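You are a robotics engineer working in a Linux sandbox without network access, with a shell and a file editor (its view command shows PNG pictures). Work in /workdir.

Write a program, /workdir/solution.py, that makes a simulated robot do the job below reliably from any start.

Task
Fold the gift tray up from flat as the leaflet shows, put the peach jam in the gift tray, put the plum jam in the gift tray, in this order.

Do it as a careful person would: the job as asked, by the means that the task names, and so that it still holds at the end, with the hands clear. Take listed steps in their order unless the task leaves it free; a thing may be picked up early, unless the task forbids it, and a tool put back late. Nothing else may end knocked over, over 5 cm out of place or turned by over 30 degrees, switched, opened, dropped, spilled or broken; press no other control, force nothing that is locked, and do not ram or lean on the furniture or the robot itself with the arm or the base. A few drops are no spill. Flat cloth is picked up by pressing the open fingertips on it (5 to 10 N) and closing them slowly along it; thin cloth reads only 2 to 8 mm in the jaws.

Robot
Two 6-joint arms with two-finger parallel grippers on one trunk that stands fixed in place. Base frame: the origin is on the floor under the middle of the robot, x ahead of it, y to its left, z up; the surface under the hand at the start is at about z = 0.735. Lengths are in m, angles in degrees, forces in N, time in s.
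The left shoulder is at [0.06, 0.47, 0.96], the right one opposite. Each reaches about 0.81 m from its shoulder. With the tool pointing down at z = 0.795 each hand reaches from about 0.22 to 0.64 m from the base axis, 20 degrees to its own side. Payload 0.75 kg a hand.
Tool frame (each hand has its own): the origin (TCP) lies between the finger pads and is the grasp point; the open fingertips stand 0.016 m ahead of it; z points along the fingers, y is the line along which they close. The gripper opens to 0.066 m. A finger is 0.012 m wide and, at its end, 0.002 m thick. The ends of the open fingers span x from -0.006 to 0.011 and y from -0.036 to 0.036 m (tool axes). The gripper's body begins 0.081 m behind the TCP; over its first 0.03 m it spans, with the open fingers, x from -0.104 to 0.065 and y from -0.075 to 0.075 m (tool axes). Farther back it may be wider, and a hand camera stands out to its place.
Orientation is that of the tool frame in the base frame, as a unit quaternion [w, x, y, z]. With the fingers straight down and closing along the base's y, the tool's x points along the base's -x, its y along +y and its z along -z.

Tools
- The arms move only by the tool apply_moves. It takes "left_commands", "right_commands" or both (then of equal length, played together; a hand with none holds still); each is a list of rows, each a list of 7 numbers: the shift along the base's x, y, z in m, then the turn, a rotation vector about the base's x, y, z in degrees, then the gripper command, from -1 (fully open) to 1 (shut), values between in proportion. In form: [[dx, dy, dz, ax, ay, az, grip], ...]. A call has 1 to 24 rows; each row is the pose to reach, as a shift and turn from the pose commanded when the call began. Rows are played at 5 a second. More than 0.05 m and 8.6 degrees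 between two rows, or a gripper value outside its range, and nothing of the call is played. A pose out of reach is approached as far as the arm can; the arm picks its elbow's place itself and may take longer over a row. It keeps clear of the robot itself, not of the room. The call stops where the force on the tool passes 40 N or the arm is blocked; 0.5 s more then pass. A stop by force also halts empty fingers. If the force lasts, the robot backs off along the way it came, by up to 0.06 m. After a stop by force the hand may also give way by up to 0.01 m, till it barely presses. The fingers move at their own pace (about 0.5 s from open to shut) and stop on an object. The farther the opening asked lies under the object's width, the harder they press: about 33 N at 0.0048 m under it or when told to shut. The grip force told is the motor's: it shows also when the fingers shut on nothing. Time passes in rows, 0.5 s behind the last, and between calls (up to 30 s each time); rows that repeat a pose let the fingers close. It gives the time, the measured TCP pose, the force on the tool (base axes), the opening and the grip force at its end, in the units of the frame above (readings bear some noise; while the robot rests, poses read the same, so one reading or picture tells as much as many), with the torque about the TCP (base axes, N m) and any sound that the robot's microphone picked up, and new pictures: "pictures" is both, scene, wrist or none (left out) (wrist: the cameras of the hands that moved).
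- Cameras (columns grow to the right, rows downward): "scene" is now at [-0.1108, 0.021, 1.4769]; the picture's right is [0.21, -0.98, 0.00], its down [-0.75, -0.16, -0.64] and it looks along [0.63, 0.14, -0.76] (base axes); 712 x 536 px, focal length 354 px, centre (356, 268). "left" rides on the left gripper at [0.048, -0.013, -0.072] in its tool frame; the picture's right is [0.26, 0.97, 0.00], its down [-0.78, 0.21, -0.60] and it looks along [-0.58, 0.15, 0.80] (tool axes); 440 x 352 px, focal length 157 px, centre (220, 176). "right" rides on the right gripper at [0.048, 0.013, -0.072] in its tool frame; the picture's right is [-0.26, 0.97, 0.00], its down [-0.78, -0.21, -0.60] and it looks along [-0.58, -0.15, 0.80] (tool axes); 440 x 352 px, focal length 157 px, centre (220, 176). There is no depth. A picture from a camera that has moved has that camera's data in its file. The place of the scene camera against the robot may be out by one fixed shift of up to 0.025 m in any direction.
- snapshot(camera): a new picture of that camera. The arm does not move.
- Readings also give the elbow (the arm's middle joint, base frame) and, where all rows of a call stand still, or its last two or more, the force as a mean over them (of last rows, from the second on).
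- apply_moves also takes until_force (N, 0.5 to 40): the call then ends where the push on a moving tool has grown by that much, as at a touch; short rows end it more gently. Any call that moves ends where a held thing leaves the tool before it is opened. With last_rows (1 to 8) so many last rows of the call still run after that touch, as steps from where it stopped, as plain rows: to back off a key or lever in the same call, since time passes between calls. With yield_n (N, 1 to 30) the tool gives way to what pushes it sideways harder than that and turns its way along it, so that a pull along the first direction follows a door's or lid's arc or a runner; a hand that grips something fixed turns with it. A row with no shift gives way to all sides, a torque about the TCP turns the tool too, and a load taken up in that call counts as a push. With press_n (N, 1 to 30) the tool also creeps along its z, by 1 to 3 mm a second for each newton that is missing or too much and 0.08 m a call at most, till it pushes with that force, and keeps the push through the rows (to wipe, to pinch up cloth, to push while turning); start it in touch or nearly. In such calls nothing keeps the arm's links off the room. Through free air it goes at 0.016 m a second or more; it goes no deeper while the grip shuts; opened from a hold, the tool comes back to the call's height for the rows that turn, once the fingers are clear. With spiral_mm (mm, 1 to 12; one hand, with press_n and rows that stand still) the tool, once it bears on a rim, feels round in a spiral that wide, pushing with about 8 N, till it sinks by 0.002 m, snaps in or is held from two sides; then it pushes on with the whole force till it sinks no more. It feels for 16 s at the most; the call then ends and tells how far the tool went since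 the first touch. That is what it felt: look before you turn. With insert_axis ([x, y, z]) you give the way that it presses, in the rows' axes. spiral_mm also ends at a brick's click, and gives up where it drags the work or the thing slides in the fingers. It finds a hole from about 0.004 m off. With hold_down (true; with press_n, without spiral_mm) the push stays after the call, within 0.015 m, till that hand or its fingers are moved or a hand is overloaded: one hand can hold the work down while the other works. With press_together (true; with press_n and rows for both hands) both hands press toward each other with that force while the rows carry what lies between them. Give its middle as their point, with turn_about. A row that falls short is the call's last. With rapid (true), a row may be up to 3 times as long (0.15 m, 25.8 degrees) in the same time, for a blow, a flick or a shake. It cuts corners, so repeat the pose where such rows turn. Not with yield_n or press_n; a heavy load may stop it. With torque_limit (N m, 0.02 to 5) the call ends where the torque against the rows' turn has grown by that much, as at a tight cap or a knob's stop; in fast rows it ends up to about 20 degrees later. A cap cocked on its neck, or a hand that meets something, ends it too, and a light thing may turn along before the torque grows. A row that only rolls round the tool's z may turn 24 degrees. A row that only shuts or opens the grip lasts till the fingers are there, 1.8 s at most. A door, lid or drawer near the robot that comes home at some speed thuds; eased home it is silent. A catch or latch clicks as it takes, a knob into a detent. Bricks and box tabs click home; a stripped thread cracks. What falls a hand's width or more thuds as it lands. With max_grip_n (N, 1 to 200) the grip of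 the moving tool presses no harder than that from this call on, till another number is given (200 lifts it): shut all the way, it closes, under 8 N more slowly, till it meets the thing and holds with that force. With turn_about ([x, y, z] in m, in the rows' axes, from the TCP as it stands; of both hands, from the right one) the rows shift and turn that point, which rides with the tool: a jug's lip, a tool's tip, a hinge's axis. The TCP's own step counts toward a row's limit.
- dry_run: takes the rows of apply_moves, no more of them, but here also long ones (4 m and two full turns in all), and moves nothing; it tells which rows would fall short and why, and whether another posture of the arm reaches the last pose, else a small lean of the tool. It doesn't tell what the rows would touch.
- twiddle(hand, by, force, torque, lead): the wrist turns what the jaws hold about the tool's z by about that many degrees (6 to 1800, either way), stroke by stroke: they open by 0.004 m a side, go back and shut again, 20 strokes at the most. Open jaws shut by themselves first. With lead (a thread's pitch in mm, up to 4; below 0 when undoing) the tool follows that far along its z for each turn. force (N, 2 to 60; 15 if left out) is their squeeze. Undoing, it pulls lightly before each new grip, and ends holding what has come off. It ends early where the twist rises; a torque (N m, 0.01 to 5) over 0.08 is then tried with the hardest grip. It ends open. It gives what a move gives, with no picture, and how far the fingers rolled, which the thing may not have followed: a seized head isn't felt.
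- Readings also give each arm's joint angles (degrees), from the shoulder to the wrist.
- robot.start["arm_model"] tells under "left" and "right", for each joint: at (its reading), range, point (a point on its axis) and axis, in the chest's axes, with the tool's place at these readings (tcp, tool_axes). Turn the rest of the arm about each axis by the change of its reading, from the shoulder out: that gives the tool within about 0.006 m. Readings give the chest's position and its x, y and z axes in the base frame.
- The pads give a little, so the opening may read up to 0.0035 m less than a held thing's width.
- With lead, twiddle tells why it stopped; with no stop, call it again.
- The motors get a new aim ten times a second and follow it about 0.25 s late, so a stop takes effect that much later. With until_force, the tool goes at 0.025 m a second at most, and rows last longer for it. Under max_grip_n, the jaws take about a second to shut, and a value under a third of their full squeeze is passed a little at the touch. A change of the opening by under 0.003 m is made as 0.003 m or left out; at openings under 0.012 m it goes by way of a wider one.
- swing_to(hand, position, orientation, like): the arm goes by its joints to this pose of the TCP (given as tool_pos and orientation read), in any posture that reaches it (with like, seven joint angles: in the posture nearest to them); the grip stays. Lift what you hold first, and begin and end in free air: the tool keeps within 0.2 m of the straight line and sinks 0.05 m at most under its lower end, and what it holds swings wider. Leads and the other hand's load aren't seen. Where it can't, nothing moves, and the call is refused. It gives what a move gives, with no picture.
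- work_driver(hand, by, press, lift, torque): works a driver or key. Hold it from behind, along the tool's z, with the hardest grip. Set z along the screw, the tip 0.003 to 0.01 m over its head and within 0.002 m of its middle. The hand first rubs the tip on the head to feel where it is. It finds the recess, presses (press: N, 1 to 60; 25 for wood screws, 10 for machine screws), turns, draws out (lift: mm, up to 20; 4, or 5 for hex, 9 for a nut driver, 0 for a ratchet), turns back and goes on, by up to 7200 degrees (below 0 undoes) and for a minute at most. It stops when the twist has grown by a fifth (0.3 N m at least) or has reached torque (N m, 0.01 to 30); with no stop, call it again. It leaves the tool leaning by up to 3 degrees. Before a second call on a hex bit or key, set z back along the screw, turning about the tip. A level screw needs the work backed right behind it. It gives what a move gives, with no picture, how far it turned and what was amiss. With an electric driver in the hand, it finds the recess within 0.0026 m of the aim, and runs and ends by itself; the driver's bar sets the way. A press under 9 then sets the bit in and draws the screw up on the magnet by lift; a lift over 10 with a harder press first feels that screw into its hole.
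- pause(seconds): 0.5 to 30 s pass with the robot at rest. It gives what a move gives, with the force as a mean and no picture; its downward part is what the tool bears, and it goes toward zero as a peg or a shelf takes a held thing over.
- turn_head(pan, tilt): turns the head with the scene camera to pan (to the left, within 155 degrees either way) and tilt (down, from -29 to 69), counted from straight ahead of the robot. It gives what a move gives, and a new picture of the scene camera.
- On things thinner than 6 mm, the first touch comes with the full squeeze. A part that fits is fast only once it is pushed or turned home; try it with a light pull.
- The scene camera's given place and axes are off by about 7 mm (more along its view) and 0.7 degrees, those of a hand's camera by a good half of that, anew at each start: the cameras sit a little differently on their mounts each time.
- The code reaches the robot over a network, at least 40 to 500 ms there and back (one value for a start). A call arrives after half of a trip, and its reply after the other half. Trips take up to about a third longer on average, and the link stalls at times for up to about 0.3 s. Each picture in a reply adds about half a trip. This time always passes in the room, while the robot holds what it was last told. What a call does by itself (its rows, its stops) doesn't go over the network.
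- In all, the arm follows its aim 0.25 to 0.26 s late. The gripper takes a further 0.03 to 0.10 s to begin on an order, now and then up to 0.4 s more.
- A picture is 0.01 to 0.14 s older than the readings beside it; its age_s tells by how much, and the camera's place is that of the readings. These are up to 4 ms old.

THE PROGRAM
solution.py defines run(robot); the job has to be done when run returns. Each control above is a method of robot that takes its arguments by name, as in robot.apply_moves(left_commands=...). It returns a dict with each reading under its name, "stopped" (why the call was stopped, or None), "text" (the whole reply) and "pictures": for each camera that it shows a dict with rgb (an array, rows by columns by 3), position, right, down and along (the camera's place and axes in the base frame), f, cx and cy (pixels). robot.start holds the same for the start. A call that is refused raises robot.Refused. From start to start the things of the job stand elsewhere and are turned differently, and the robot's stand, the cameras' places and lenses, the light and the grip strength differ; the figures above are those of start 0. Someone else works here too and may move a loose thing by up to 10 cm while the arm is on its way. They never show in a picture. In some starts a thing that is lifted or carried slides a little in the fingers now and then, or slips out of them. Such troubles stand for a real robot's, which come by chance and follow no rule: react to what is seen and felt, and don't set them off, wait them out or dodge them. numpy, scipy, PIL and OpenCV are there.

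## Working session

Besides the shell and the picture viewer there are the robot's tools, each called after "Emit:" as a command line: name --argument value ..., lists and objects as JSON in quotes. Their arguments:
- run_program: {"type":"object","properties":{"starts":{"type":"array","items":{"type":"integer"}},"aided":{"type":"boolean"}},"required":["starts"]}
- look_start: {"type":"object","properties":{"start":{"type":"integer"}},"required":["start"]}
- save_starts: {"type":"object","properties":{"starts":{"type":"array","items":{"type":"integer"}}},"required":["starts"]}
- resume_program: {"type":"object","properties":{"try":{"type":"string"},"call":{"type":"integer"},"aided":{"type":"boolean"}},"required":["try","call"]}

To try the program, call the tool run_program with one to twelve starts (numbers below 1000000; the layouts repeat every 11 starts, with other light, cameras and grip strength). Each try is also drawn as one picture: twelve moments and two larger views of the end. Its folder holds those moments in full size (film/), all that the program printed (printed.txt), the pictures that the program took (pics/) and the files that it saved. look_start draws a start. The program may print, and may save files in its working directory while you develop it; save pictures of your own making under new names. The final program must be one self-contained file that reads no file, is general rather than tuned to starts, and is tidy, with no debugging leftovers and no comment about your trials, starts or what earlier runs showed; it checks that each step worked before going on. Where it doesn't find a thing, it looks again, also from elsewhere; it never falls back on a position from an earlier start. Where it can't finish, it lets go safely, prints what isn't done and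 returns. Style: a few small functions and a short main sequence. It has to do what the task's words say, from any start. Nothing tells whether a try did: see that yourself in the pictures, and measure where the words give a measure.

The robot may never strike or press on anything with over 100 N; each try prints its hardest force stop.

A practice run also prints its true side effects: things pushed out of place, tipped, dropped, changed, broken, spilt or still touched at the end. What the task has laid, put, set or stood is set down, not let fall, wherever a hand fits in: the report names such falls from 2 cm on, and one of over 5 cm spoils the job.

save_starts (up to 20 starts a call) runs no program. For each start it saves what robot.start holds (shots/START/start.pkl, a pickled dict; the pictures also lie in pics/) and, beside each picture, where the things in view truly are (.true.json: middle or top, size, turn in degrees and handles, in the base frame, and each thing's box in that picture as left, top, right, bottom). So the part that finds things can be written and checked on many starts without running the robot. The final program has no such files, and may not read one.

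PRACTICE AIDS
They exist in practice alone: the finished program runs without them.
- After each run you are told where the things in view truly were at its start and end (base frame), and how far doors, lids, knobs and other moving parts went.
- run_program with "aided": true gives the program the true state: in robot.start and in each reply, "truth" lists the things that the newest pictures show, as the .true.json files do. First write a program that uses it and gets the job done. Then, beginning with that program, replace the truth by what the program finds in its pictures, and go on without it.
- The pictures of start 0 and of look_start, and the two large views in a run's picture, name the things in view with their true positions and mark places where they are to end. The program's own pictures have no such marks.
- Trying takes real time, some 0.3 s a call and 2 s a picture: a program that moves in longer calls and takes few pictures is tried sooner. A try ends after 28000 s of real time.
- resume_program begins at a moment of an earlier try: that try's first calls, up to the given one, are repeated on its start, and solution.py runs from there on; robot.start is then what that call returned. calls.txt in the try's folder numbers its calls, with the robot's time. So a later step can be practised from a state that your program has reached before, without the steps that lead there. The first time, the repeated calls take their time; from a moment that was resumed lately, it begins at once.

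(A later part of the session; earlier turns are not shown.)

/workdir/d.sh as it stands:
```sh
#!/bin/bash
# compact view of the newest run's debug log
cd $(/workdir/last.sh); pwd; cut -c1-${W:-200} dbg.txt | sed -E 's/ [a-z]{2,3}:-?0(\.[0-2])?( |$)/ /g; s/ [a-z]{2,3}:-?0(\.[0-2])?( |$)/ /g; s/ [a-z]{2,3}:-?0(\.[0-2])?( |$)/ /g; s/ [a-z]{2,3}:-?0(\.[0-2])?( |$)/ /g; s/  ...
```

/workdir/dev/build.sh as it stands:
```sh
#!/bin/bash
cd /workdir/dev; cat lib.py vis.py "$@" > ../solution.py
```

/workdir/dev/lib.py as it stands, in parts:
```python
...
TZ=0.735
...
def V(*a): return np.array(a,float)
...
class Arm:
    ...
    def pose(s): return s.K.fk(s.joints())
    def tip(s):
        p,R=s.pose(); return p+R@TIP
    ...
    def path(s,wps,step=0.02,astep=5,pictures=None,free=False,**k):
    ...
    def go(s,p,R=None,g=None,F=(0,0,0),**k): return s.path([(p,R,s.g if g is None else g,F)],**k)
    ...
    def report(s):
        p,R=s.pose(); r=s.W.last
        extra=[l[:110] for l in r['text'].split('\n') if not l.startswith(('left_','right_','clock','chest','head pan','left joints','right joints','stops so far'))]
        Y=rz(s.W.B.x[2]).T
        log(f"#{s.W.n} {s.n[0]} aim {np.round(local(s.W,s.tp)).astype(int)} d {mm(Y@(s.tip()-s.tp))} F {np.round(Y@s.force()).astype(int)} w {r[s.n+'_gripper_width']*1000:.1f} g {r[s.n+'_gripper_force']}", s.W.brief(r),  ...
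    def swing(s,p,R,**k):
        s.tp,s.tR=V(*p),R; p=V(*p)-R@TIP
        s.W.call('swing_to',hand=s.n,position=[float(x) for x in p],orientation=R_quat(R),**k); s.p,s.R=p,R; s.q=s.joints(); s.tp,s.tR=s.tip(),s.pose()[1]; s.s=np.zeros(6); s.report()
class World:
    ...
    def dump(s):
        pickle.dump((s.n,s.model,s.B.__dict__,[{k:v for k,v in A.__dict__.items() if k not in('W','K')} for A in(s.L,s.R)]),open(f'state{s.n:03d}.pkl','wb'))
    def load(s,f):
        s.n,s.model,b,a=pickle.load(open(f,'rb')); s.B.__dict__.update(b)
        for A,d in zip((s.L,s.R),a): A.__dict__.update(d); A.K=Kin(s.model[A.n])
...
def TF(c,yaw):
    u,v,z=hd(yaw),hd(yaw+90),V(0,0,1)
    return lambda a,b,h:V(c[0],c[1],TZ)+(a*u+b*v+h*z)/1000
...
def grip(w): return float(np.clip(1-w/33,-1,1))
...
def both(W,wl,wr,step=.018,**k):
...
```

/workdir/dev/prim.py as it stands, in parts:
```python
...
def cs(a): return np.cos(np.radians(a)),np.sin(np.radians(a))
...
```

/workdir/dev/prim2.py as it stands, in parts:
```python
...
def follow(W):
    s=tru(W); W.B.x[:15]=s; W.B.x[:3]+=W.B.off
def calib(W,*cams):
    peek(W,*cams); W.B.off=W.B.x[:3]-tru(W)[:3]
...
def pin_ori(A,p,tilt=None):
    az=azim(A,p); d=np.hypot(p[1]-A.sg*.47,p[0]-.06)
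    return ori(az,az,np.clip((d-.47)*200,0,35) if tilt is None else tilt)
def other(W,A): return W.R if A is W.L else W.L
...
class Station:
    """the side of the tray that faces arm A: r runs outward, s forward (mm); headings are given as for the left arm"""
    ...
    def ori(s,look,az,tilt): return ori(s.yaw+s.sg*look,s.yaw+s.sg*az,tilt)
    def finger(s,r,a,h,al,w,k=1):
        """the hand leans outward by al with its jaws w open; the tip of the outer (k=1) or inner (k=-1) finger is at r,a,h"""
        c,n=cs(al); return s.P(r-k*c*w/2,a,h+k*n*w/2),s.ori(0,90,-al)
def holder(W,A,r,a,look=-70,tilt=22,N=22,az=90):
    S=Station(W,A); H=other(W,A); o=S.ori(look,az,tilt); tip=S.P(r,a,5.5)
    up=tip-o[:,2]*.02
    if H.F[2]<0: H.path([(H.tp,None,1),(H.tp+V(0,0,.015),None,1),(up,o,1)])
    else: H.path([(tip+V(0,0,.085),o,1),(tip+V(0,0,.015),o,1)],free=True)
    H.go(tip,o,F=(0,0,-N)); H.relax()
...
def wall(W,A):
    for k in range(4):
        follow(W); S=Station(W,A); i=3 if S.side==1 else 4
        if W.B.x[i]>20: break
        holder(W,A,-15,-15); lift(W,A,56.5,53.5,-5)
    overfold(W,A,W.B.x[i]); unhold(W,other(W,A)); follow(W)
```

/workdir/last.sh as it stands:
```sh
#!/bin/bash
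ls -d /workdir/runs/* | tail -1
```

```bash
cd /workdir/dev; cat prim2.py; cat e19.py; cat e20.py
```

```text
def tru(W):
    W.truth.update({t['name']:t for t in W.last.get('truth') or []}); return true_state(W)
def follow(W):
    s=tru(W); W.B.x[:15]=s; W.B.x[:3]+=W.B.off
def calib(W,*cams):
    peek(W,*cams); W.B.off=W.B.x[:3]-tru(W)[:3]
def azim(A,p): return np.degrees(np.arctan2(p[1]-A.sg*.47,p[0]-.06))
def pin_ori(A,p,tilt=None):
    az=azim(A,p); d=np.hypot(p[1]-A.sg*.47,p[0]-.06)
    return ori(az,az,np.clip((d-.47)*200,0,35) if tilt is None else tilt)
def other(W,A): return W.R if A is W.L else W.L
def shove(W,x1,slack=9,N=5):
    x0=W.B.x[:3].copy(); L,R=W.L,W.R; sg=1 if x1[2]>x0[2] else -1; mid=(x0+x1)/2
    k=np.sign(TF(mid[:2],mid[2])(142,-sg*54,0)[1]-mid[1])
    def at(x,h,gap,F=0):
        ps=[TF(x[:2],x[2])(j*(142+gap),-j*sg*(54+gap),h) for j in (k,-k)]
        return [(p,pin_ori(A,p),1,(0,0,-F)) for A,p in zip((L,R),ps)]
    both(W,*zip(at(x0,90,16),at(x0,20,16)))
    n=int(max(abs(x1[2]-x0[2])/4,np.linalg.norm(x1[:2]-x0[:2])/.012))+2
    both(W,*zip(at(x0,0,16,N),*[at(x,0,slack,N) for x in np.linspace(x0,x1,n)],at(x1,0,16),at(x1,90,16)))
    W.B.x[:3]=x1
class Station:
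    """the side of the tray that faces arm A: r runs outward, s forward (mm); headings are given as for the left arm"""
    def __init__(s,W,A):
        x=W.B.x; s.sg=A.sg; s.c=V(x[0],x[1],TZ); s.yaw=wrap(x[2],90); s.e=hd(s.yaw+90*s.sg); s.f=hd(s.yaw)
        q=int(round(wrap(s.yaw+90*s.sg-x[2])/90))%4; s.side=q
    def P(s,r,a,h): return s.c+(r*s.e+a*s.f+V(0,0,h))/1000
    def ori(s,look,az,tilt): return ori(s.yaw+s.sg*look,s.yaw+s.sg*az,tilt)
    def finger(s,r,a,h,al,w,k=1):
        """the hand leans outward by al with its jaws w open; the tip of the outer (k=1) or inner (k=-1) finger is at r,a,h"""
        c,n=cs(al); return s.P(r-k*c*w/2,a,h+k*n*w/2),s.ori(0,90,-al)
def holder(W,A,r,a,look=-70,tilt=22,N=22,az=90):
    S=Station(W,A); H=other(W,A); o=S.ori(look,az,tilt); tip=S.P(r,a,5.5)
    up=tip-o[:,2]*.02
    if H.F[2]<0: H.path([(H.tp,None,1),(H.tp+V(0,0,.015),None,1),(up,o,1)])
    else: H.path([(tip+V(0,0,.085),o,1),(tip+V(0,0,.015),o,1)],free=True)
    H.go(tip,o,F=(0,0,-N)); H.relax()
def unhold(W,H): H.path([(H.tp,None,1),(H.tp+V(0,0,.085),None,1)])
def lift(W,A,hinge,Ln,a=0,al=14,G=6,Fin=10,top=55,w=52):
    S=Station(W,A); h0=2*cs(al)[1]; r0=hinge+Ln+5
    A.path([(*S.finger(r0,a,max(15,A.tp[2]*1000-TZ*1000-20),al,w),grip(w)),(*S.finger(r0,a,15,al,w),grip(w))],free=True,max_grip_n=200)
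    A.go(*S.finger(r0,a,h0,al,w),F=(0,0,-4),step=.008)
    A.go(*S.finger(r0,a,h0,al,w),g=1,F=(0,0,-4),max_grip_n=G)
    at=lambda t:(*S.finger(hinge+Ln*cs(t)[0],a,1+h0+Ln*cs(t)[1],al,w-16),1,-Fin*S.e)
    A.path([at(t) for t in np.r_[np.linspace(3,22,12),[22]*8]])
    A.path([at(t) for t in np.r_[np.linspace(24,top,12),[top]*12]])
    A.path([(A.tp+S.e*.004,None,-1),(A.tp+S.e*.02,None,-1),(A.tp+S.e*.04+V(0,0,.01),None,-1)],max_grip_n=200)
def overfold(W,A,t0,t1=140,a=25,al=38,r=42,hinge=56.5,Ln=53.5,dwell=6):
    S=Station(W,A); f=lambda r,h:(*S.finger(r,a,h,al,0),1)
    def at(t): c,n=cs(t); return f(hinge+r*c+5*n,1.5+r*n-5*c)
    c,n=cs(t0); h0=max(4,min(Ln*n-16,r*n))
    A.path([f(hinge+Ln*c+22,Ln*n+12),f(hinge+Ln*c+14,h0)],free=True)
    A.path([at(t) for t in np.linspace(t0+15,t1,int((t1-t0)/6)+1)],step=.012)
    W.call('pause',seconds=dwell); A.report()
    A.path([at(t) for t in np.linspace(t1,70,8)]+[f(hinge+45,50),f(hinge+45,80)],step=.012)
def wall(W,A):
    for k in range(4):
        follow(W); S=Station(W,A); i=3 if S.side==1 else 4
        if W.B.x[i]>20: break
        holder(W,A,-15,-15); lift(W,A,56.5,53.5,-5)
    overfold(W,A,W.B.x[i]); unhold(W,other(W,A)); follow(W)
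def run(robot):
    W=World(robot); L,R=W.L,W.R; B=W.B
    B.x[2]=-66; truth_init(W)
    for A,u in((R,120),(L,-120)):
        p=T(W,u,0,120); A.swing(p,pin_ori(A,p))
    both(W,[(T(W,-120,0,70),)],[(T(W,120,0,70),)]); calib(W,'left','right','scene')
    shove(W,V(.42,-.04,0)); follow(W)
    both(W,[(V(L.tp[0],.1,.85),),(V(.42,.09,.85),ori(0,-90,15),-1)],[(V(R.tp[0],-.18,.85),),(V(.42,-.17,.85),ori(0,90,15),-1)])
    both(W,[(V(.42,.08,.80),)],[(V(.42,-.16,.80),)]); calib(W,'left','right','scene'); W.dump()
    wall(W,R); W.dump(); wall(W,L); calib(W,'left','right','scene'); W.dump()
def run(robot):
    W=World(robot); L,R=W.L,W.R; B=W.B
    B.x[2]=-66; truth_init(W)
    for A,u in((R,120),(L,-120)):
        p=T(W,u,0,120); A.swing(p,pin_ori(A,p))
    both(W,[(T(W,-120,0,70),)],[(T(W,120,0,70),)]); calib(W,'left','right','scene'); W.dump()
    x1=V(.42,-.04,0)
    x0=W.B.x[:3].copy(); sg=1 if x1[2]>x0[2] else -1; mid=(x0+x1)/2
    k=np.sign(TF(mid[:2],mid[2])(142,-sg*54,0)[1]-mid[1])
    def at(x,h,gap,F=0):
        ps=[TF(x[:2],x[2])(j*(142+gap),-j*sg*(54+gap),h) for j in (k,-k)]
        return [(p,pin_ori(A,p),1,(0,0,-F)) for A,p in zip((L,R),ps)]
    both(W,*zip(at(x0,90,16),at(x0,20,16),at(x0,2,16)))
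    xs=np.linspace(x0,x1,37)
    for i in range(0,36,6):
        both(W,*zip(*[at(x,2,9) for x in xs[i+1:i+7]]),press_n=2)
        log('     z',[round(A.tip()[2]*1000-735,1) for A in (L,R)])
```

```bash
cd /workdir/dev; cat prim.py; cat col.py; cat des3.py; cat des4.py; cat ../mont.py; nproc; free -g; ls ../runs | tail -5; ls ../runs/029_start0; cat ../shots/0/pics/*scene*.true.json | head -c 5000
```

```text
NAMES=['back wall','front wall','right back ear','right front ear','left back ear','left front ear','right outer wall','right wall top','right inner wall','left outer wall','left wall top','left inner wall']
FLIP=[1,0,5,4,3,2,9,10,11,6,7,8]
def true_state(W):
    c,yaw=frame(W); a=np.array([W.truth.get('gift tray '+n,{}).get('now',0) for n in NAMES])
    if abs(wrap(yaw-W.B.x[2]))>90: a=a[FLIP]; yaw+=180
    return np.r_[c[:2],W.B.x[2]+wrap(yaw-W.B.x[2]),a]
def peek(W,*cams):
    """dev: pictures, truth as prior, then the fit"""
    rs=[W.call('snapshot',camera=c) for c in cams]; r=dict(pictures={c:q['pictures'][c] for c,q in zip(cams,rs)})
    W.B.x[:15]=true_state(W); W.B.loosen(slice(0,15),np.r_[.002,.002,1,[1]*12])
    return look(W,*cams,r=r)
def side(W,az):
    """mm coordinates (outward, along, up) of the tray's side that faces az degrees from its long axis"""
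    return TF(W.B.x[:2],W.B.x[2]+az),W.B.x[2]+az

def cs(a): return np.cos(np.radians(a)),np.sin(np.radians(a))
def lean(W,pitch): return rot(hd(W.B.x[2]+90),pitch)
def hold(W,u,v,N=18):
    L=W.L; tip=T(W,u,v,5.5); az=np.degrees(np.arctan2(tip[1]-.47,tip[0]-.06)); o=ori(az+140,az,25)
    if L.F[2]<0: L.path([(L.tp,None,1),(L.tp+V(0,0,.015),None,1)])
    L.path([(tip+V(0,0,.015),o,1)],free=True); L.go(tip,o,F=(0,0,-N))
def lift(W,az,o,hinge,L,s=0,top=55,G=6):
    R=W.R; P,az=side(W,az); e=hd(az); y=o[:,1]*np.sign(o[:,1]@e)
    f=lambda r,h:(P(r,s,h+5*abs(o[2,0]))-y*.033,o)
    R.go(*f(hinge+L+5,20),g=-1,free=True)
    R.go(*f(hinge+L+5,2),F=(0,0,-5))
    R.go(*f(hinge+L+5,2),g=1,F=(0,0,-5),max_grip_n=G); W.snap('right')
    wp=[(*f(hinge+5+L*cs(t)[0],2+L*cs(t)[1]),1,-4*e) for t in np.linspace(3,top,22)]
    R.path(wp,step=0.01); W.snap('right')
    R.path([(R.tp+V(0,0,.01)+e*.005,None,-1),(R.tp+V(0,0,.035)+e*.02,None,-1)],max_grip_n=200)
def push(W,az,o,hinge,L,s,t0,t1,w=20):
    R=W.R; P,az=side(W,az); e=hd(az); g=grip(w); y=o[:,1]*np.sign(o[:,1]@e)
    f=lambda r,h:(P(r,s,h)-y*w/2000,o,g)
    c,n=cs(t0); r0=hinge+L*c+10; h0=max(L*n-16,6)
    R.path([f(r0,75),f(r0,h0)],free=True)
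    wp=[]
    for t in np.arange(t0,t1+.1,(t1-t0)/16):
        c,n=cs(t)
        if t<82: wp.append(f(hinge+L*c+1.5*n-2,np.clip(L*n-14,h0,36)))
        else: wp.append(f(hinge+(34.5*c+1.5)/n,36))
    R.path(wp); W.snap('right')
    R.path([f(hinge+12,36),f(hinge+12,75)])

def wall_ori(W,sv,tilt=-8): yaw=W.B.x[2]; return lean(W,14+6*sv)@ori(yaw,yaw+90*sv,tilt)
exec(open('/workdir/dev/lib.py').read()); exec(open('/workdir/dev/vis.py').read())
from scipy.spatial import cKDTree
def box(x,y,z,st=7):
    g=[np.linspace(a,b,max(2,int(np.ceil((b-a)/st))+1)) for a,b in(x,y,z)]
    P=np.stack(np.meshgrid(*g,indexing='ij'),-1).reshape(-1,3)
    return P[np.any((P==[x[0],y[0],z[0]])|(P==[x[1],y[1],z[1]]),1)]
def body(side):
    s=1 if side=='left' else -1
    rail=box((-27,27),(-75,75),(-112,-81)); rail[:,0]*=1-0.4*np.abs(rail[:,1])/75
    return np.r_[rail,box((-27,27),(-27,27),(-160,-112)),box((-22,22),(-35,35),(-225,-160)),box((-104,-58),(-23,23),(-128,-85)),box((-58,-27),(-15,15),(-128,-100)),box((25,60),(-s*13-10,-s*13+10),(-90,-62))]/1000
def fingers(w,upto=16):
    P=[]
    for z in np.arange(-81,upto+.1,6):
        t=(16-z)/97
        for s in(1,-1):
            for x in np.linspace(-2-18*t,8+14*t,4):
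                for y in np.linspace(w/2,w/2+2+40*t,4): P.append((x,s*y,z))
    return np.array(P)/1000
BODY={n:body(n) for n in('left','right')}
KIN={n:Kin(MODEL[n]) for n in MODEL}
def solve(n,tip,R):
    K=KIN[n]; p=tip-R@TIP; az=np.degrees(np.arctan2(p[1]-K.pt[0][1],p[0]-.06)); sg=-1 if n=='left' else 1
    look=np.degrees(np.arctan2(-R[1,0],-R[0,0]))
    best=None
    for q6 in (wrap(sg*az*1.0-look*(1 if n=='right' else -1)),):
        q,e=K.ik(p,R,[sg*az,50,70,0,70,q6])
        best=(q,e)
    return best
def cloud(n,tip,R,w,q):
    p=tip-R@TIP; P=np.r_[BODY[n],fingers(w)]@R.T+p
    K=KIN[n]; wr=p-R[:,2]*.2
    Rq=rot(K.ax[0],q[0]-K.at[0]); el=K.pt[1]+Rq@rot(K.ax[1],q[1]-K.at[1])@(K.pt[2]-K.pt[1])
    d=(el-wr)/np.linalg.norm(el-wr); a=np.cross(d,[0,0,1]); a/=np.linalg.norm(a); b=np.cross(d,a)
    F=[wr+d*t+.032*(a*np.cos(f)+b*np.sin(f)) for t in np.arange(-.02,.3,.012) for f in np.arange(0,6.28,.5)]
    return np.r_[P,F]
def gap(A,B): return cKDTree(A).query(B)[0].min()*1000
def tray_cloud(st):
    P=[]
    for o,a,b,n,shape in panels(st)[1:]:
        for p,q in zip(shape,np.roll(shape,-1,0)):
            for t in np.linspace(0,1,int(np.linalg.norm(q-p)/5)+2): xy=p+t*(q-p); P.append(o+(xy[0]*a+xy[1]*b)/1000)
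    return np.array(P)
def cs(a): return np.cos(np.radians(a)),np.sin(np.radians(a))
def H(n,tip,R,w):
    q,e=solve(n,tip,R); return cloud(n,tip,R,w,q),q,e
exec(open('/workdir/dev/col.py').read())
import itertools
def frameP(c,sg):
    return lambda r,s,h:V(c[0]+s/1000,c[1]+sg*r/1000,TZ+h/1000)
def solve(n,tip,R):
    K=KIN[n]; p=tip-R@TIP; wr=p-R[:,2]*.2; az=np.degrees(np.arctan2(wr[1]-K.pt[0][1],wr[0]-.06)); sg=-1 if n=='left' else 1
    look=np.degrees(np.arctan2(-R[1,0],-R[0,0]))
    return K.ik(p,R,[sg*az,40,80,0,60,wrap(sg*(az-look))])
def worker(P,r,s,h,al,w,n='left'):
    sg=1 if n=='left' else -1
    o=ori(0,90*sg,-al); y=o[:,1]*np.sign(o[1,1]*sg)
    return H(n,P(r,s,h)-y*w/2000,o,w)[0]
if __name__=='__main__':
    c=(.42,-.03); P=frameP(c,1)
    st=np.zeros(15); st[:2]=c; st[4]=87; tc=tray_cloud(st); tc=tc[(tc[:,2]>TZ+.012)]
    for name,Ws in (('lift',[worker(P,115,0,0,14,52),worker(P,85,0,46,14,24)]),('push',[worker(P,56.5+42*cs(t)[0],0,42*cs(t)[1]+2,35,0) for t in (100,120,143)])):
        Wc=np.concatenate(Ws); res=[]
        for r,s,az,tilt,look in itertools.product((0,-15,-30),(0,-25),(90,60,30),(20,30),(0,45,90,135,-45,-90)):
            C,q,e=H('right',P(r,s,4),ori(look,az,tilt),0)
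            if e>1e-3: continue
            a,b=gap(Wc,C),gap(tc,C); res.append((round(min(a,3*b)),round(a),round(b),r,s,az,tilt,look,np.round(q)))
        print(name)
        for x in sorted(res,key=lambda x:-x[0])[:8]: print(x)
        for x in sorted([x for x in res if x[4]==0],key=lambda x:-x[0])[:5]: print('  ',x)
__name__='x'
exec(open('/workdir/dev/des3.py').read())
def search(name,Ws,st,P,rs,ss,azs=(90,65,45),tilts=(15,25,35),looks=(0,45,90,135,-45),n=6,hold='right'):
    Wc=np.concatenate(Ws); res=[]; tc=tray_cloud(st); tc=tc[(tc[:,2]>TZ+.012)]
    for r,s,az,tilt,look in itertools.product(rs,ss,azs,tilts,looks):
        C,q,e=H(hold,P(r,s,4),ori(look,az,tilt),0)
        if e>1e-3 or abs(q[4])<20: continue
        a,b=gap(Wc,C),gap(tc,C); res.append((round(min(a,3*b)),round(a),round(b),'r',r,'s',s,'az',az,'tilt',tilt,'look',look,np.round(q)))
    print(name)
    for x in sorted(res,key=lambda x:-x[0])[:n]: print(*x)
c=(.42,-.02); P=frameP(c,1)
st=np.zeros(15); st[:2]=c; st[4]=38
search('lift',[worker(P,115,0,0,14,52),worker(P,85,0,46,14,24)],st,P,(-25,-40),(0,-15))
st[4]=87
search('push',[worker(P,56.5+42*cs(t)[0],45,42*cs(t)[1]+2,25,w) for t,w in ((60,50),(100,24),(120,24),(143,24))],st,P,(0,-15),(-45,-60),azs=(65,45,20))
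c=(.40,-.14); P=frameP(c,1); st=np.zeros(15); st[:3]=*c,90; st[3:5]=86
search('flap',[worker(P,209,0,0,14,52),worker(P,180,0,46,14,24)],st,P,(125,110,70),(0,))
import sys
from PIL import Image, ImageDraw
# usage: mont.py out cols scale rot180 files...
out=sys.argv[1]; cols=int(sys.argv[2]); s=float(sys.argv[3]); rot=int(sys.argv[4]); fs=sys.argv[5:]
ims=[Image.open(f).convert('RGB') for f in fs]
ims=[i.rotate(180) if rot and i.size[0]==440 else i for i in ims]
ims=[i.resize((int(i.size[0]*s),int(i.size[1]*s)),Image.LANCZOS) for i in ims]
w=max(i.size[0] for i in ims); h=max(i.size[1] for i in ims)
M=Image.new('RGB',(w*cols,h*((len(ims)+cols-1)//cols)))
for k,i in enumerate(ims):
    ImageDraw.Draw(i).text((3,3),fs[k].split('/')[-1],fill=(255,255,0))
    M.paste(i,((k%cols)*w,(k//cols)*h))
M.save(out)
2
               total        used        free      shared  buff/cache   available
Mem:               3           0           3           0           0           3
Swap:              0           0           0
025_start0
026_start0
027_start0
028_start0
029_start0
calls.txt
dbg.txt
film
film.png
log.pkl
o006_left.png
o006_right.png
o006_scene.png
p004_left.png
p005_right.png
p006_scene.png
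pics
printed.txt
solution.py
state006.pkl
{"time_s": 0.0, "things": [{"name": "gift tray", "centre": [0.42, -0.012, 0.736], "size": [0.186, 0.113, 0.003], "yaw": -66.0, "tilt": 0, "foot_top_z": [0.735, 0.738], "box": [373, 278, 457, 328]}, {"name": "peach jam", "centre": [0.559, 0.241, 0.782], "size": [0.05, 0.05, 0.071], "yaw": 71.0, "tilt": 0, "foot_top_z": [0.747, 0.818], "box": [320, 222, 339, 251]}, {"name": "gift tray inside", "top": [0.423, -0.01, 0.738], "size": [0.142, 0.086], "yaw": -66.0}, {"name": "plum jam", "centre": [0.461, 0.292, 0.782], "size": [0.05, 0.05, 0.071], "yaw": 51.0, "tilt": 0, "foot_top_z": [0.747, 0.818], "box": [291, 244, 313, 275]}, {"name": "gift tray front wall", "centre": [0.344, -0.047, 0.736], "moves": "turns", "axis": [-0.41, 0.91, 0.0], "pivot": [0.368, -0.035, 0.736], "now": -0.0, "shut_open": [90.0, 0.0], "box": [385, 313, 464, 347]}, {"name": "gift tray right front ear", "centre": [0.393, -0.15, 0.736], "handles": [[0.405, -0.167, 0.736]], "moves": "turns", "axis": [-0.91, -0.41, 0.0], "pivot": [0.381, -0.129, 0.736], "now": -0.0, "shut_open": [90.0, 0.0], "box": [456, 310, 481, 331]}, {"name": "gift tray left front ear", "centre": [0.298, 0.058, 0.736], "handles": [[0.293, 0.078, 0.736]], "moves": "turns", "axis": [0.91, 0.41, 0.0], "pivot": [0.306, 0.035, 0.736], "now": -0.0, "shut_open": [90.0, 0.0], "box": [365, 328, 392, 348]}, {"name": "gift tray right outer wall", "centre": [0.469, -0.121, 0.736], "moves": "turns", "axis": [-0.91, -0.41, 0.0], "pivot": [0.458, -0.097, 0.736], "now": 0.0, "shut_open": [90.0, 0.0], "box": [440, 274, 477, 313]}, {"name": "gift tray left outer wall", "centre": [0.37, 0.097, 0.736], "moves": "turns", "axis": [0.91, 0.41, 0.0], "pivot": [0.381, 0.073, 0.736], "now": 0.0, "shut_open": [90.0, 0.0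], "box": [352, 290, 384, 333]}, {"name": "gift tray right wall top", "centre": [0.482, -0.148, 0.736], "moves": "turns", "axis": [-0.91, -0.41, 0.0], "pivot": [0.48, -0.145, 0.736], "now": -0.0, "shut_open": [90.0, 0.0], "box": [459, 275, 478, 308]}, {"name": "gift tray back wall", "centre": [0.495, 0.022, 0.736], "moves": "turns", "axis": [0.41, -0.91, 0.0], "pivot": [0.471, 0.011, 0.736], "now": -0.0, "shut_open": [90.0, 0.0], "box": [369, 263, 439, 290]}, {"name": "gift tray left wall top", "centre": [0.358, 0.124, 0.736], "moves": "turns", "axis": [0.91, 0.41, 0.0], "pivot": [0.359, 0.121, 0.736], "now": -0.0, "shut_open": [90.0, 0.0], "box": [351, 295, 362, 332]}, {"name": "gift tray right inner wall", "centre": [0.494, -0.175, 0.736], "handles": [[0.501, -0.192, 0.736]], "moves": "turns", "axis": [-0.91, -0.41, 0.0], "pivot": [0.483, -0.151, 0.736], "now": -0.0, "shut_open": [90.0, 0.0], "box": [461, 272, 497, 308]}, {"name": "gift tray right back ear", "centre": [0.542, -0.083, 0.736], "handles": [[0.546, -0.102, 0.736]], "moves": "turns", "axis": [-0.91, -0.41, 0.0], "pivot": [0.533, -0.059, 0.736], "now": -0.0, "shut_open": [90.0, 0.0], "box": [432, 262, 456, 277]}, {"name": "gift tray left back ear", "centre": [0.447, 0.126, 0.736], "handles": [[0.435, 0.142, 0.736]], "moves": "turns", "axis": [0.91, 0.41, 0.0], "pivot": [0.459, 0.104, 0.736], "now": 0.0, "shut_open": [90.0, 0.0], "box": [351, 275, 373, 293]}, {"name": "gift tray left inner wall", "centre": [0.345, 0.151, 0.736], "handles": [[0.338, 0.168, 0.736]], "moves": "turns", "axis": [0.91, 0.41, 0.0], "pivot": [0.356, 0.127, 0.736], "now": -0.0, "shut_open": [90.0, 0.0], "box": [331, 296, 360, 335]}]}
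```

View /workdir/start0/pics/000_scene.png

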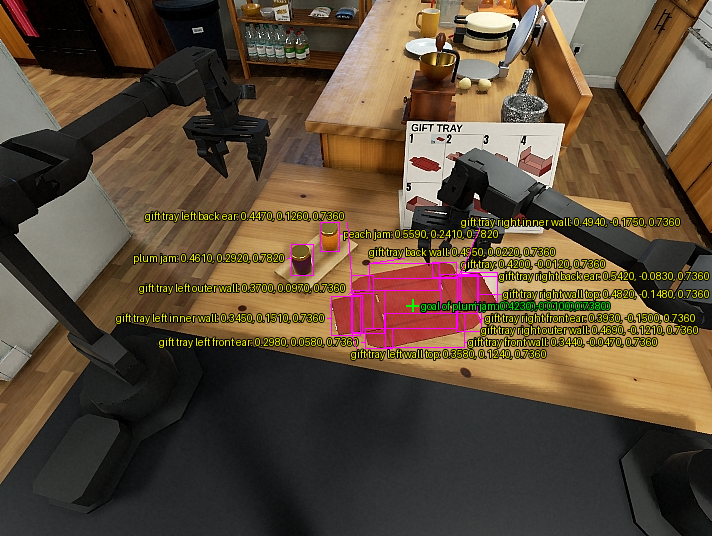

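```bash
cd /workdir/dev; python3 - <<'E'
import re
s=open('prim2.py').read()
a=s.index('def shove'); b=s.index('class Station')
s=s[:a]+'''def resync(W):
    for A in(W.L,W.R):
        p,R=A.tip(),A.pose()[1]; A.swing(p,R)
def shove(W,x1,slack=9):
    x0=W.B.x[:3].copy(); L,R=W.L,W.R; sg=1 if x1[2]>x0[2] else -1; mid=(x0+x1)/2; x2=x1+V(0,0,5*sg)
    k=np.sign(TF(mid[:2],mid[2])(142,-sg*54,0)[1]-mid[1])
    def at(x,h,gap,F=0):
        ps=[TF(x[:2],x[2])(j*(142+gap),-j*sg*(54+gap),h) for j in (k,-k)]
        return [(p,pin_ori(A,p),1,(0,0,-F)) for A,p in zip((L,R),ps)]
    both(W,*zip(at(x0,90,16),at(x0,20,16),at(x0,2,16)))
    n=int(max(abs(x1[2]-x0[2])/2,np.linalg.norm(x1[:2]-x0[:2])/.006))+2
    both(W,*zip(*[at(x,2,slack) for x in np.linspace(x0,x2,n)[1:]]),press_n=2)
    both(W,*zip(at(x2,15,14),at(x2,90,16))); resync(W)
    W.B.x[:3]=x1
'''+s[b:]
open('prim2.py','w').write(s)
E
cat > e21.py <<'E'
def run(robot):
    W=World(robot); L,R=W.L,W.R; B=W.B
    W.load('/workdir/runs/029_start0/state006.pkl')
    shove(W,V(.42,-.04,0)); follow(W)
    both(W,[(V(L.tp[0],.1,.85),),(V(.42,.09,.85),ori(0,-90,15),-1)],[(V(R.tp[0],-.18,.85),),(V(.42,-.17,.85),ori(0,90,15),-1)])
    both(W,[(V(.42,.08,.80),)],[(V(.42,-.16,.80),)]); calib(W,'left','right','scene'); W.dump()
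    wall(W,R); W.dump(); wall(W,L); calib(W,'left','right','scene'); W.dump()
E
./build.sh prim.py prim2.py e21.py
```

```text
(no output)
```

Emit:
resume_program --try "029_start0" --call 6 --aided true

```text
start 0: the program crashed; ended at 82 s after 31 calls; force stops 1, the hardest at 40 N; side effects: none; picture: runs/030_start0/film.png
truly, at the start (base frame, m): gift tray middle [0.42, -0.012, 0.736], turned -66.0 degrees; peach jam middle [0.559, 0.241, 0.782], turned 71.0 degrees; gift tray inside top [0.423, -0.01, 0.738], turned -66.0 degrees; plum jam middle [0.461, 0.292, 0.782], turned 51.0 degrees; gift tray front wall middle [0.344, -0.047, 0.736], turned to -0.0 degrees (shut 90.0, open 0.0); gift tray right front ear middle [0.393, -0.15, 0.736], turned to -0.0 degrees (shut 90.0, open 0.0); gift tray left front ear middle [0.298, 0.058, 0.736], turned to -0.0 degrees (shut 90.0, open 0.0); gift tray right outer wall middle [0.469, -0.121, 0.736], turned to 0.0 degrees (shut 90.0, open 0.0); gift tray left outer wall middle [0.37, 0.097, 0.736], turned to 0.0 degrees (shut 90.0, open 0.0); gift tray right wall top middle [0.482, -0.148, 0.736], turned to -0.0 degrees (shut 90.0, open 0.0); gift tray back wall middle [0.495, 0.022, 0.736], turned to -0.0 degrees (shut 90.0, open 0.0); gift tray left wall top middle [0.358, 0.124, 0.736], turned to -0.0 degrees (shut 90.0, open 0.0); gift tray right inner wall middle [0.494, -0.175, 0.736], turned to -0.0 degrees (shut 90.0, open 0.0); gift tray right back ear middle [0.542, -0.083, 0.736], turned to -0.0 degrees (shut 90.0, open 0.0); gift tray left back ear middle [0.447, 0.126, 0.736], turned to 0.0 degrees (shut 90.0, open 0.0); gift tray left inner wall middle [0.345, 0.151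, 0.736], turned to -0.0 degrees (shut 90.0, open 0.0)
truly, at the end (base frame, m): gift tray middle [0.427, -0.065, 0.736], turned -7.0 degrees; peach jam middle [0.559, 0.241, 0.782], turned 71.0 degrees; gift tray inside top [0.427, -0.061, 0.738], turned -7.0 degrees; plum jam middle [0.461, 0.292, 0.782], turned 51.0 degrees; gift tray back wall middle [0.437, 0.018, 0.737], turned to 0.3 degrees (shut 90.0, open 0.0); gift tray front wall middle [0.416, -0.147, 0.738], turned to 2.4 degrees (shut 90.0, open 0.0); gift tray left back ear middle [0.323, 0.031, 0.737], turned to 0.0 degrees (shut 90.0, open 0.0); gift tray left outer wall middle [0.308, -0.05, 0.737], turned to 0.3 degrees (shut 90.0, open 0.0); gift tray left front ear middle [0.303, -0.132, 0.738], turned to 0.1 degrees (shut 90.0, open 0.0); gift tray left wall top middle [0.278, -0.046, 0.737], turned to -0.1 degrees (shut 90.0, open 0.0); gift tray right back ear middle [0.55, 0.002, 0.737], turned to 0.2 degrees (shut 90.0, open 0.0); gift tray right outer wall middle [0.546, -0.079, 0.737], turned to 0.1 degrees (shut 90.0, open 0.0); gift tray right front ear middle [0.53, -0.16, 0.738], turned to 0.0 degrees (shut 90.0, open 0.0); gift tray left inner wall middle [0.249, -0.043, 0.737], turned to 0.0 degrees (shut 90.0, open 0.0); gift tray right wall top middle [0.575, -0.083, 0.737], turned to -0.1 degrees (shut 90.0, open 0.0); gift tray right inner wall middle [0.604, -0.087, 0.737], turned to 0.1 degrees (shut 90.0, open 0.0)
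truly, parts that move: gift tray front wall turns from 90 (shut) to 0 (open) degrees: -0 at the start, -0 to 15.3 on the way, 2.4 at the end; gift tray right front ear turns from 90 (shut) to 0 (open) degrees: -0 at the start, -0 to -0 on the way, 0 at the end; gift tray left front ear turns from 90 (shut) to 0 (open) degrees: -0 at the start, -0 to 0.1 on the way, 0.1 at the end; gift tray right outer wall turns from 90 (shut) to 0 (open) degrees: 0 at the start, 0 to 0.2 on the way, 0.1 at the end; gift tray left outer wall turns from 90 (shut) to 0 (open) degrees: 0 at the start, 0 to 0.7 on the way, 0.3 at the end; gift tray right wall top turns from 90 (shut) to 0 (open) degrees: -0 at the start, -0.1 to -0 on the way, -0.1 at the end; gift tray back wall turns from 90 (shut) to 0 (open) degrees: -0 at the start, -0 to 0.3 on the way, 0.3 at the end; gift tray left wall top turns from 90 (shut) to 0 (open) degrees: -0 at the start, -0.1 to -0 on the way, -0.1 at the end
Traceback (most recent call last):
  File "solution.py", line 510, in run
    wall(W,R); W.dump(); wall(W,L); calib(W,'left','right','scene'); W.dump()
    ~~~~^^^^^
  File "solution.py", line 502, in wall
    holder(W,A,-15,-15); lift(W,A,56.5,53.5,-5)
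    ~~~~~~^^^^^^^^^^^^^
  File "solution.py", line 479, in holder
    H.go(tip,o,F=(0,0,-N)); H.relax()
    ~~~~^^^^^^^^^^^^^^^^^^
  File "solution.py", line 107, in go
    def go(s,p,R=None,g=None,F=(0,0,0),**k): return s.path([(p,R,s.g if g is None else g,F)],**k)
                                                    ~~~~~~^^^^^^^^^^^^^^^^^^^^^^^^^^^^^^^^^^^^^^^
  File "solution.py", line 105, in path
    if not s.took(ch[-1],r,free): break
           ~~~~~~^^^^^^^^^^^^^^^
  File "solution.py", line 92, in took
    s.report(); raise RuntimeError('stopped')
                ^^^^^^^^^^^^^^^^^^^^^^^^^^^^^
RuntimeError: stopped
```

```bash
cd /workdir; W=170 ./d.sh
```

```text
/workdir/runs/030_start0
#7 l aim [-158 70 2] d [-1.2 1.8 0.8] F [1 1 7] w 0.0 g 24.9 | [420 -12] -66 
#7 r aim [158 -70 2] d [0.8 0.4 0.4] F [-1 3 5] w 0.0 g 25.9 | [420 -12] -66 
#8 l aim [-128 -87 2] d [0.6 5.5 -1.] F [-15 2 7] w 0.0 g 24.7 | [410 -47] -24 
#8 r aim [160 70 2] d [0.2 0. 4.8] F [4 -15 5] w 0.0 g 25.9 | [410 -47] -24 
#9 l aim [-88 -133 2] d [0.9 1. 2.] F [-11 0 5] w 0.0 g 24.3 | [415 -56] -9 
#9 r aim [132 109 2] d [0.9 -0.5 6.1] F [4 -15 6] w 0.0 g 26.0 | [415 -56] -9 
#10 l aim [-97 -137 90] d [-0.5 0.1 -0.3] F [-1 0 -7] w 0.0 g 24.8 | [415 -56] -9 
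#10 r aim [141 113 90] d [1.3 -0.6 8.8] F [-1 -2 -7] w 0.0 g 25.6 | [415 -56] -9 
#11 l aim [-95 -143 90] d [0. 0. 0.] F [5 0 2] w 0.0 g 24.5 | [415 -56] -9 
#12 r aim [149 110 94] d [0. 0. 0.] F [0 -1 2] w 0.0 g 25.9 | [415 -56] -9 
#13 l aim [-18 148 115] d [0.4 -0.4 0.8] F [-13 8 1] w 66.0 g 0.2 | [415 -56] -9 
#13 r aim [20 -110 115] d [-0.2 0. -1.1] F [11 9 -4] w 66.0 g 0.0 | [415 -56] -9 
#14 l aim [-17 138 65] d [-0.2 0.3 0.4] F [-4 3 3] w 66.0 g 0.0 | [415 -56] -9 
#14 r aim [18 -100 65] d [-0.7 0.2 -0.] F [3 2 4] w 66.0 g 0.0 | [415 -56] -9 
 LOOK ('left', 'right', 'scene') 491 640 [415.9 -59.3] -9.4 [0.2 -0.5 0.1 1.8 -1. 1.] [-0.7 -0. -0.2 -0. 1.9 2.9]
 TRUTH | [415 -56] -9 
 tip in tray left [-18.3 139.6 64.8]
 tip in tray right [18.2 -99.3 65.7]
#18 l aim [-15 15 20] d [-2.6 1.4 -3.3] F [0 1 4] w 0.0 g 24.8 | [415 -56] -9 
#19 l aim [-15 15 6] d [-3.5 2.9 -0.1] F [-18 17 24] w 0.0 g 24.3 | [415 -57] -9 
#20 l aim [-15 15 6] d [-3.6 2.6 0.1] F [0 -2 17] w 0.0 g 24.9 | [415 -57] -9 
#21 r aim [-5 -90 21] d [-0.5 0.5 0.2] F [3 3 4] w 52.0 g 0.0 | [415 -57] -9 
#22 r aim [-5 -90 7] d [-1.9 -0.7 0.5] F [0 0 13] w 52.4 g 0.9 | [415 -57] -9 
#23 r aim [-5 -90 7] d [-1.2 -7. -2.6] F [-2 -11 20] w 30.4 g 4.4 | [416 -57] -9 
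#24 r aim [-5 -89 26] d [1.2 9.6 5.9] F [-2 -2 -7] w 0.0 g 0.1 | [418 -55] -8 
#25 r aim [-5 -70 50] d [0.6 8.4 4.5] F [-2 -4 -3] w 0.0 g 0.0 | [418 -55] -8 
#26 r aim [-5 -110 60] d [-0.6 -0.6 -2.5] F [5 6 -6] w 65.6 g 0.0 | [418 -55] -8 
#27 l aim [-15 22 24] d [2.1 -1.1 1.9] F [15 -14 -6] w 0.0 g 24.8 | [418 -55] -8 
#28 l aim [-15 15 6] d [-0.4 6. -0.2] F [-13 14 26] w 0.0 g 25.0 | [420 -59] -8 
#29 l aim [-15 15 6] d [-0.3 5.5 -0.2] F [1 2 17] w 0.0 g 24.7 | [421 -59] -8 
#30 r aim [-5 -90 21] d [-1.1 -0.2 0.6] F [2 1 4] w 51.6 g 0.0 | [421 -59] -8 
#31 r aim [-5 -90 7] d [-2. -1.1 0.3] F [2 -1 14] w 52.0 g 1.4 | [421 -59] -8 
#32 r aim [-5 -90 7] d [-1.3 -7.4 -2.4] F [-8 -14 15] w 32.8 g 4.1 | [421 -59] -8 
#33 r aim [-5 -89 26] d [2.2 -4.3 -6.6] F [0 -10 -11] w 33.2 g 5.1 | [423 -57] -7 fw:15.3
#34 r aim [-5 -70 50] d [0.9 8.8 5.2] F [-2 -3 -3] w 0.0 g 1.8 | [423 -57] -7 fw:2.4
#35 r aim [-5 -110 60] d [0.5 -0.5 -2.2] F [6 8 -6] w 66.0 g 0.1 | [423 -57] -7 fw:2.4
#36 l aim [-15 22 24] d [0.5 -0.2 0.8] F [15 -13 -6] w 0.0 g 24.3 | [423 -58] -7 fw:2.4
#37 l aim [-15 15 6] d [1.7 4.4 1.3] F [1 -3 -1] w 0.0 g 0.1 | [427 -65] -7 fw:2.4 stopped in row 4 (left hand): the force on the tool passed its limit at 40 N (the r
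37 81.9 s apply_moves
           ~~~~~~^^^^^^^^^^^^^^^
  File "solution.py", line 92, in took
    s.report(); raise RuntimeError('stopped')
                ^^^^^^^^^^^^^^^^^^^^^^^^^^^^^
RuntimeError: stopped
```

```bash
cd /workdir/dev; cat > e22.py <<'E'
def lift2(W,A,hinge,Ln,a=0,al=14,al2=30,G=4,P=25,top=55,w=52):
    S=Station(W,A); h0=2*cs(al)[1]; r0=hinge+Ln+5; Fin=2*G
    A.path([(*S.finger(r0,a,max(15,A.tp[2]*1000-TZ*1000-20),al,w),grip(w)),(*S.finger(r0,a,15,al,w),grip(w))],free=True,max_grip_n=200)
    A.go(*S.finger(r0,a,h0,al,w),F=(0,0,-2),step=.008)
    A.go(*S.finger(r0,a,h0,al,w),g=1,F=(0,0,-2),max_grip_n=G)
    w1=W.last[A.n+'_gripper_width']*1000
    A.go(*S.finger(hinge+Ln,a,h0,al,w1),g=1,F=-Fin*S.e+V(0,0,-P))
    at=lambda t:(*S.finger(hinge+Ln*cs(t)[0],a,h0+Ln*cs(t)[1],al+(al2-al)*np.clip((t-3)/15,0,1),w1),1,-Fin*S.e)
    A.path([at(0)])
    for t in (4,8,12,16,20,25,30,40,top): A.path([at(t-2),at(t)])
    A.path([(A.tp+S.e*.004,None,-1),(A.tp+S.e*.02,None,-1),(A.tp+S.e*.04+V(0,0,.01),None,-1)],max_grip_n=200)
def run(robot):
    W=World(robot); L,R=W.L,W.R; B=W.B
    W.load('/workdir/runs/030_start0/state017.pkl'); follow(W)
    holder(W,L,-15,-15,N=18); W.dump(); lift2(W,L,56.5,53.5,-5)
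E
./build.sh prim.py prim2.py e22.py
```

```text
(no output)
```

Emit:
resume_program --try "030_start0" --call 17 --aided true

```text
start 0: the program ran to its end; ended at 56 s after 18 calls; force stops 0; side effects: gift tray is still touched; picture: runs/031_start0/film.png
truly, at the start (base frame, m): gift tray middle [0.42, -0.012, 0.736], turned -66.0 degrees; peach jam middle [0.559, 0.241, 0.782], turned 71.0 degrees; gift tray inside top [0.423, -0.01, 0.738], turned -66.0 degrees; plum jam middle [0.461, 0.292, 0.782], turned 51.0 degrees; gift tray front wall middle [0.344, -0.047, 0.736], turned to -0.0 degrees (shut 90.0, open 0.0); gift tray right front ear middle [0.393, -0.15, 0.736], turned to -0.0 degrees (shut 90.0, open 0.0); gift tray left front ear middle [0.298, 0.058, 0.736], turned to -0.0 degrees (shut 90.0, open 0.0); gift tray right outer wall middle [0.469, -0.121, 0.736], turned to 0.0 degrees (shut 90.0, open 0.0); gift tray left outer wall middle [0.37, 0.097, 0.736], turned to 0.0 degrees (shut 90.0, open 0.0); gift tray right wall top middle [0.482, -0.148, 0.736], turned to -0.0 degrees (shut 90.0, open 0.0); gift tray back wall middle [0.495, 0.022, 0.736], turned to -0.0 degrees (shut 90.0, open 0.0); gift tray left wall top middle [0.358, 0.124, 0.736], turned to -0.0 degrees (shut 90.0, open 0.0); gift tray right inner wall middle [0.494, -0.175, 0.736], turned to -0.0 degrees (shut 90.0, open 0.0); gift tray right back ear middle [0.542, -0.083, 0.736], turned to -0.0 degrees (shut 90.0, open 0.0); gift tray left back ear middle [0.447, 0.126, 0.736], turned to 0.0 degrees (shut 90.0, open 0.0); gift tray left inner wall middle [0.345, 0.151, 0.736], turned to -0.0 degrees (shut 90.0, open 0.0)
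truly, at the end (base frame, m): gift tray middle [0.417, -0.058, 0.736], turned -10.0 degrees; peach jam middle [0.559, 0.241, 0.782], turned 71.0 degrees; gift tray inside top [0.418, -0.054, 0.738], turned -10.0 degrees; plum jam middle [0.461, 0.292, 0.782], turned 51.0 degrees; gift tray front wall middle [0.403, -0.14, 0.737], turned to 0.2 degrees (shut 90.0, open 0.0); gift tray back wall middle [0.432, 0.024, 0.736], turned to -0.0 degrees (shut 90.0, open 0.0); gift tray left outer wall middle [0.299, -0.037, 0.737], turned to 0.5 degrees (shut 90.0, open 0.0); gift tray left front ear middle [0.29, -0.118, 0.737], turned to 0.0 degrees (shut 90.0, open 0.0); gift tray left wall top middle [0.27, -0.032, 0.737], turned to -0.1 degrees (shut 90.0, open 0.0); gift tray left back ear middle [0.318, 0.043, 0.737], turned to 0.0 degrees (shut 90.0, open 0.0); gift tray right outer wall middle [0.535, -0.078, 0.737], turned to 0.1 degrees (shut 90.0, open 0.0); gift tray right front ear middle [0.516, -0.158, 0.737], turned to 0.0 degrees (shut 90.0, open 0.0); gift tray right back ear middle [0.544, 0.003, 0.737], turned to 0.1 degrees (shut 90.0, open 0.0); gift tray left inner wall middle [0.241, -0.027, 0.737], turned to 0.1 degrees (shut 90.0, open 0.0); gift tray right wall top middle [0.565, -0.084, 0.737], turned to -0.1 degrees (shut 90.0, open 0.0); gift tray right inner wall middle [0.594, -0.089, 0.737], turned to 0.1 degrees (shut 90.0, open 0.0)
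truly, parts that move: gift tray front wall turns from 90 (shut) to 0 (open) degrees: -0 at the start, -0 to 0.2 on the way, 0.2 at the end; gift tray right front ear turns from 90 (shut) to 0 (open) degrees: -0 at the start, -0 to -0 on the way, 0 at the end; gift tray left front ear turns from 90 (shut) to 0 (open) degrees: -0 at the start, -0 to -0 on the way, 0 at the end; gift tray right outer wall turns from 90 (shut) to 0 (open) degrees: 0 at the start, 0 to 0.3 on the way, 0.1 at the end; gift tray left outer wall turns from 90 (shut) to 0 (open) degrees: 0 at the start, 0 to 0.5 on the way, 0.5 at the end; gift tray right wall top turns from 90 (shut) to 0 (open) degrees: -0 at the start, -0.1 to -0 on the way, -0.1 at the end; gift tray back wall turns from 90 (shut) to 0 (open) degrees: -0 at the start, -0 to 7.6 on the way, -0 at the end; gift tray left wall top turns from 90 (shut) to 0 (open) degrees: -0 at the start, -0.1 to -0 on the way, -0.1 at the end
```

```bash
cd /workdir; W=170 ./d.sh
```

```text
/workdir/runs/031_start0
#18 r aim [-15 -15 20] d [-1.6 -0.2 -0.5] F [2 2 4] w 0.0 g 24.5 | [415 -56] -9 
#19 r aim [-15 -15 6] d [-3.5 -3. -1.] F [-4 -8 23] w 0.0 g 24.3 | [415 -55] -9 
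#20 r aim [-15 -15 6] d [-3.4 -3. -0.9] F [0 -1 16] w 0.0 g 24.4 | [415 -55] -9 
#21 l aim [-5 90 21] d [-3.4 2. -3.8] F [-6 4 3] w 52.0 g 0.1 | [415 -55] -9 
#22 l aim [-5 90 7] d [-2.7 1.8 1.6] F [-14 9 13] w 52.4 g 1.5 | [415 -55] -9 
#23 l aim [-5 90 7] d [-0.7 5.1 -1.2] F [-14 14 13] w 31.2 g 3.8 | [416 -55] -9 
#24 l aim [-5 95 4] d [-0.6 4.3 0.2] F [8 -1 13] w 22.0 g 1.9 | [416 -55] -9 
#25 l aim [-5 95 4] d [0. 6. 0.4] F [-5 10 -4] w 18.0 g 4.6 | [416 -56] -9 
#26 l aim [-5 95 8] d [1.8 4.3 -3.] F [11 -2 -7] w 17.6 g 3.4 | [417 -57] -10 bw:1.2
#27 l aim [-5 95 13] d [2.2 4.2 -4.7] F [16 -4 -9] w 17.6 g 2.8 | [417 -58] -10 bw:3.8
#28 l aim [-5 94 18] d [2.2 4.2 -5.6] F [15 -4 -9] w 17.6 g 3.4 | [417 -58] -10 bw:7.6
#29 l aim [-5 94 22] d [1.1 -5.6 4.7] F [7 -5 -6] w 0.0 g 26.2 | [417 -58] -10 
#30 l aim [-5 93 27] d [0.3 -7.9 5.3] F [12 -7 -7] w 0.0 g 25.7 | [417 -58] -10 
#31 l aim [-5 92 31] d [0.5 -6.9 4.8] F [2 -1 -6] w 0.0 g 26.1 | [417 -58] -10 
#32 l aim [-5 89 35] d [0.2 -6.9 4.3] F [-1 1 -7] w 0.0 g 25.8 | [417 -58] -10 
#33 l aim [-5 84 43] d [-1. -6.4 4.6] F [-2 1 -7] w 0.0 g 25.9 | [417 -58] -10 
#34 l aim [-5 74 52] d [-1.1 -6.2 3.6] F [-2 2 -6] w 0.0 g 25.7 | [417 -58] -10 
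#35 l aim [-5 114 62] d [1. -0.5 0.1] F [13 -8 -6] w 65.6 g 0.2 | [417 -58] -10 
35 55.8 s apply_moves
```

```bash
cd /workdir/dev; cat > e22.py <<'E'
def lift2(W,A,hinge,Ln,a=0,al=12,al2=12,G=9,top=55,w=52):
    S=Station(W,A); h0=2*cs(al)[1]; r0=hinge+Ln+5; Fin=1.6*G
    A.path([(*S.finger(r0,a,max(15,A.tp[2]*1000-TZ*1000-20),al,w),grip(w)),(*S.finger(r0,a,15,al,w),grip(w))],free=True,max_grip_n=200)
    A.go(*S.finger(r0,a,h0,al,w),F=(0,0,-4),step=.008)
    A.go(*S.finger(r0,a,h0,al,w),g=1,F=(0,0,-4),max_grip_n=G)
    w1=W.last[A.n+'_gripper_width']*1000
    at=lambda t:(*S.finger(hinge+Ln*cs(t)[0],a,h0+Ln*cs(t)[1],al+(al2-al)*np.clip((t-3)/15,0,1),w1),1,-Fin*S.e)
    for t in (4,8,12,16,20,25,30,35,40,45,top):
        A.path([at(t-2),at(t)]); other(W,A).report()
        if W.last[A.n+'_gripper_width']<.002: break
    A.path([(A.tp+S.e*.004,None,-1),(A.tp+S.e*.02,None,-1),(A.tp+S.e*.04+V(0,0,.01),None,-1)],max_grip_n=200)
def run(robot):
    W=World(robot); L,R=W.L,W.R; B=W.B
    W.load('/workdir/runs/030_start0/state017.pkl'); follow(W)
    holder(W,L,-15,-15,N=30); W.dump(); lift2(W,L,56.5,53.5,-15)
E
./build.sh prim.py prim2.py e22.py
```

```text
(no output)
```

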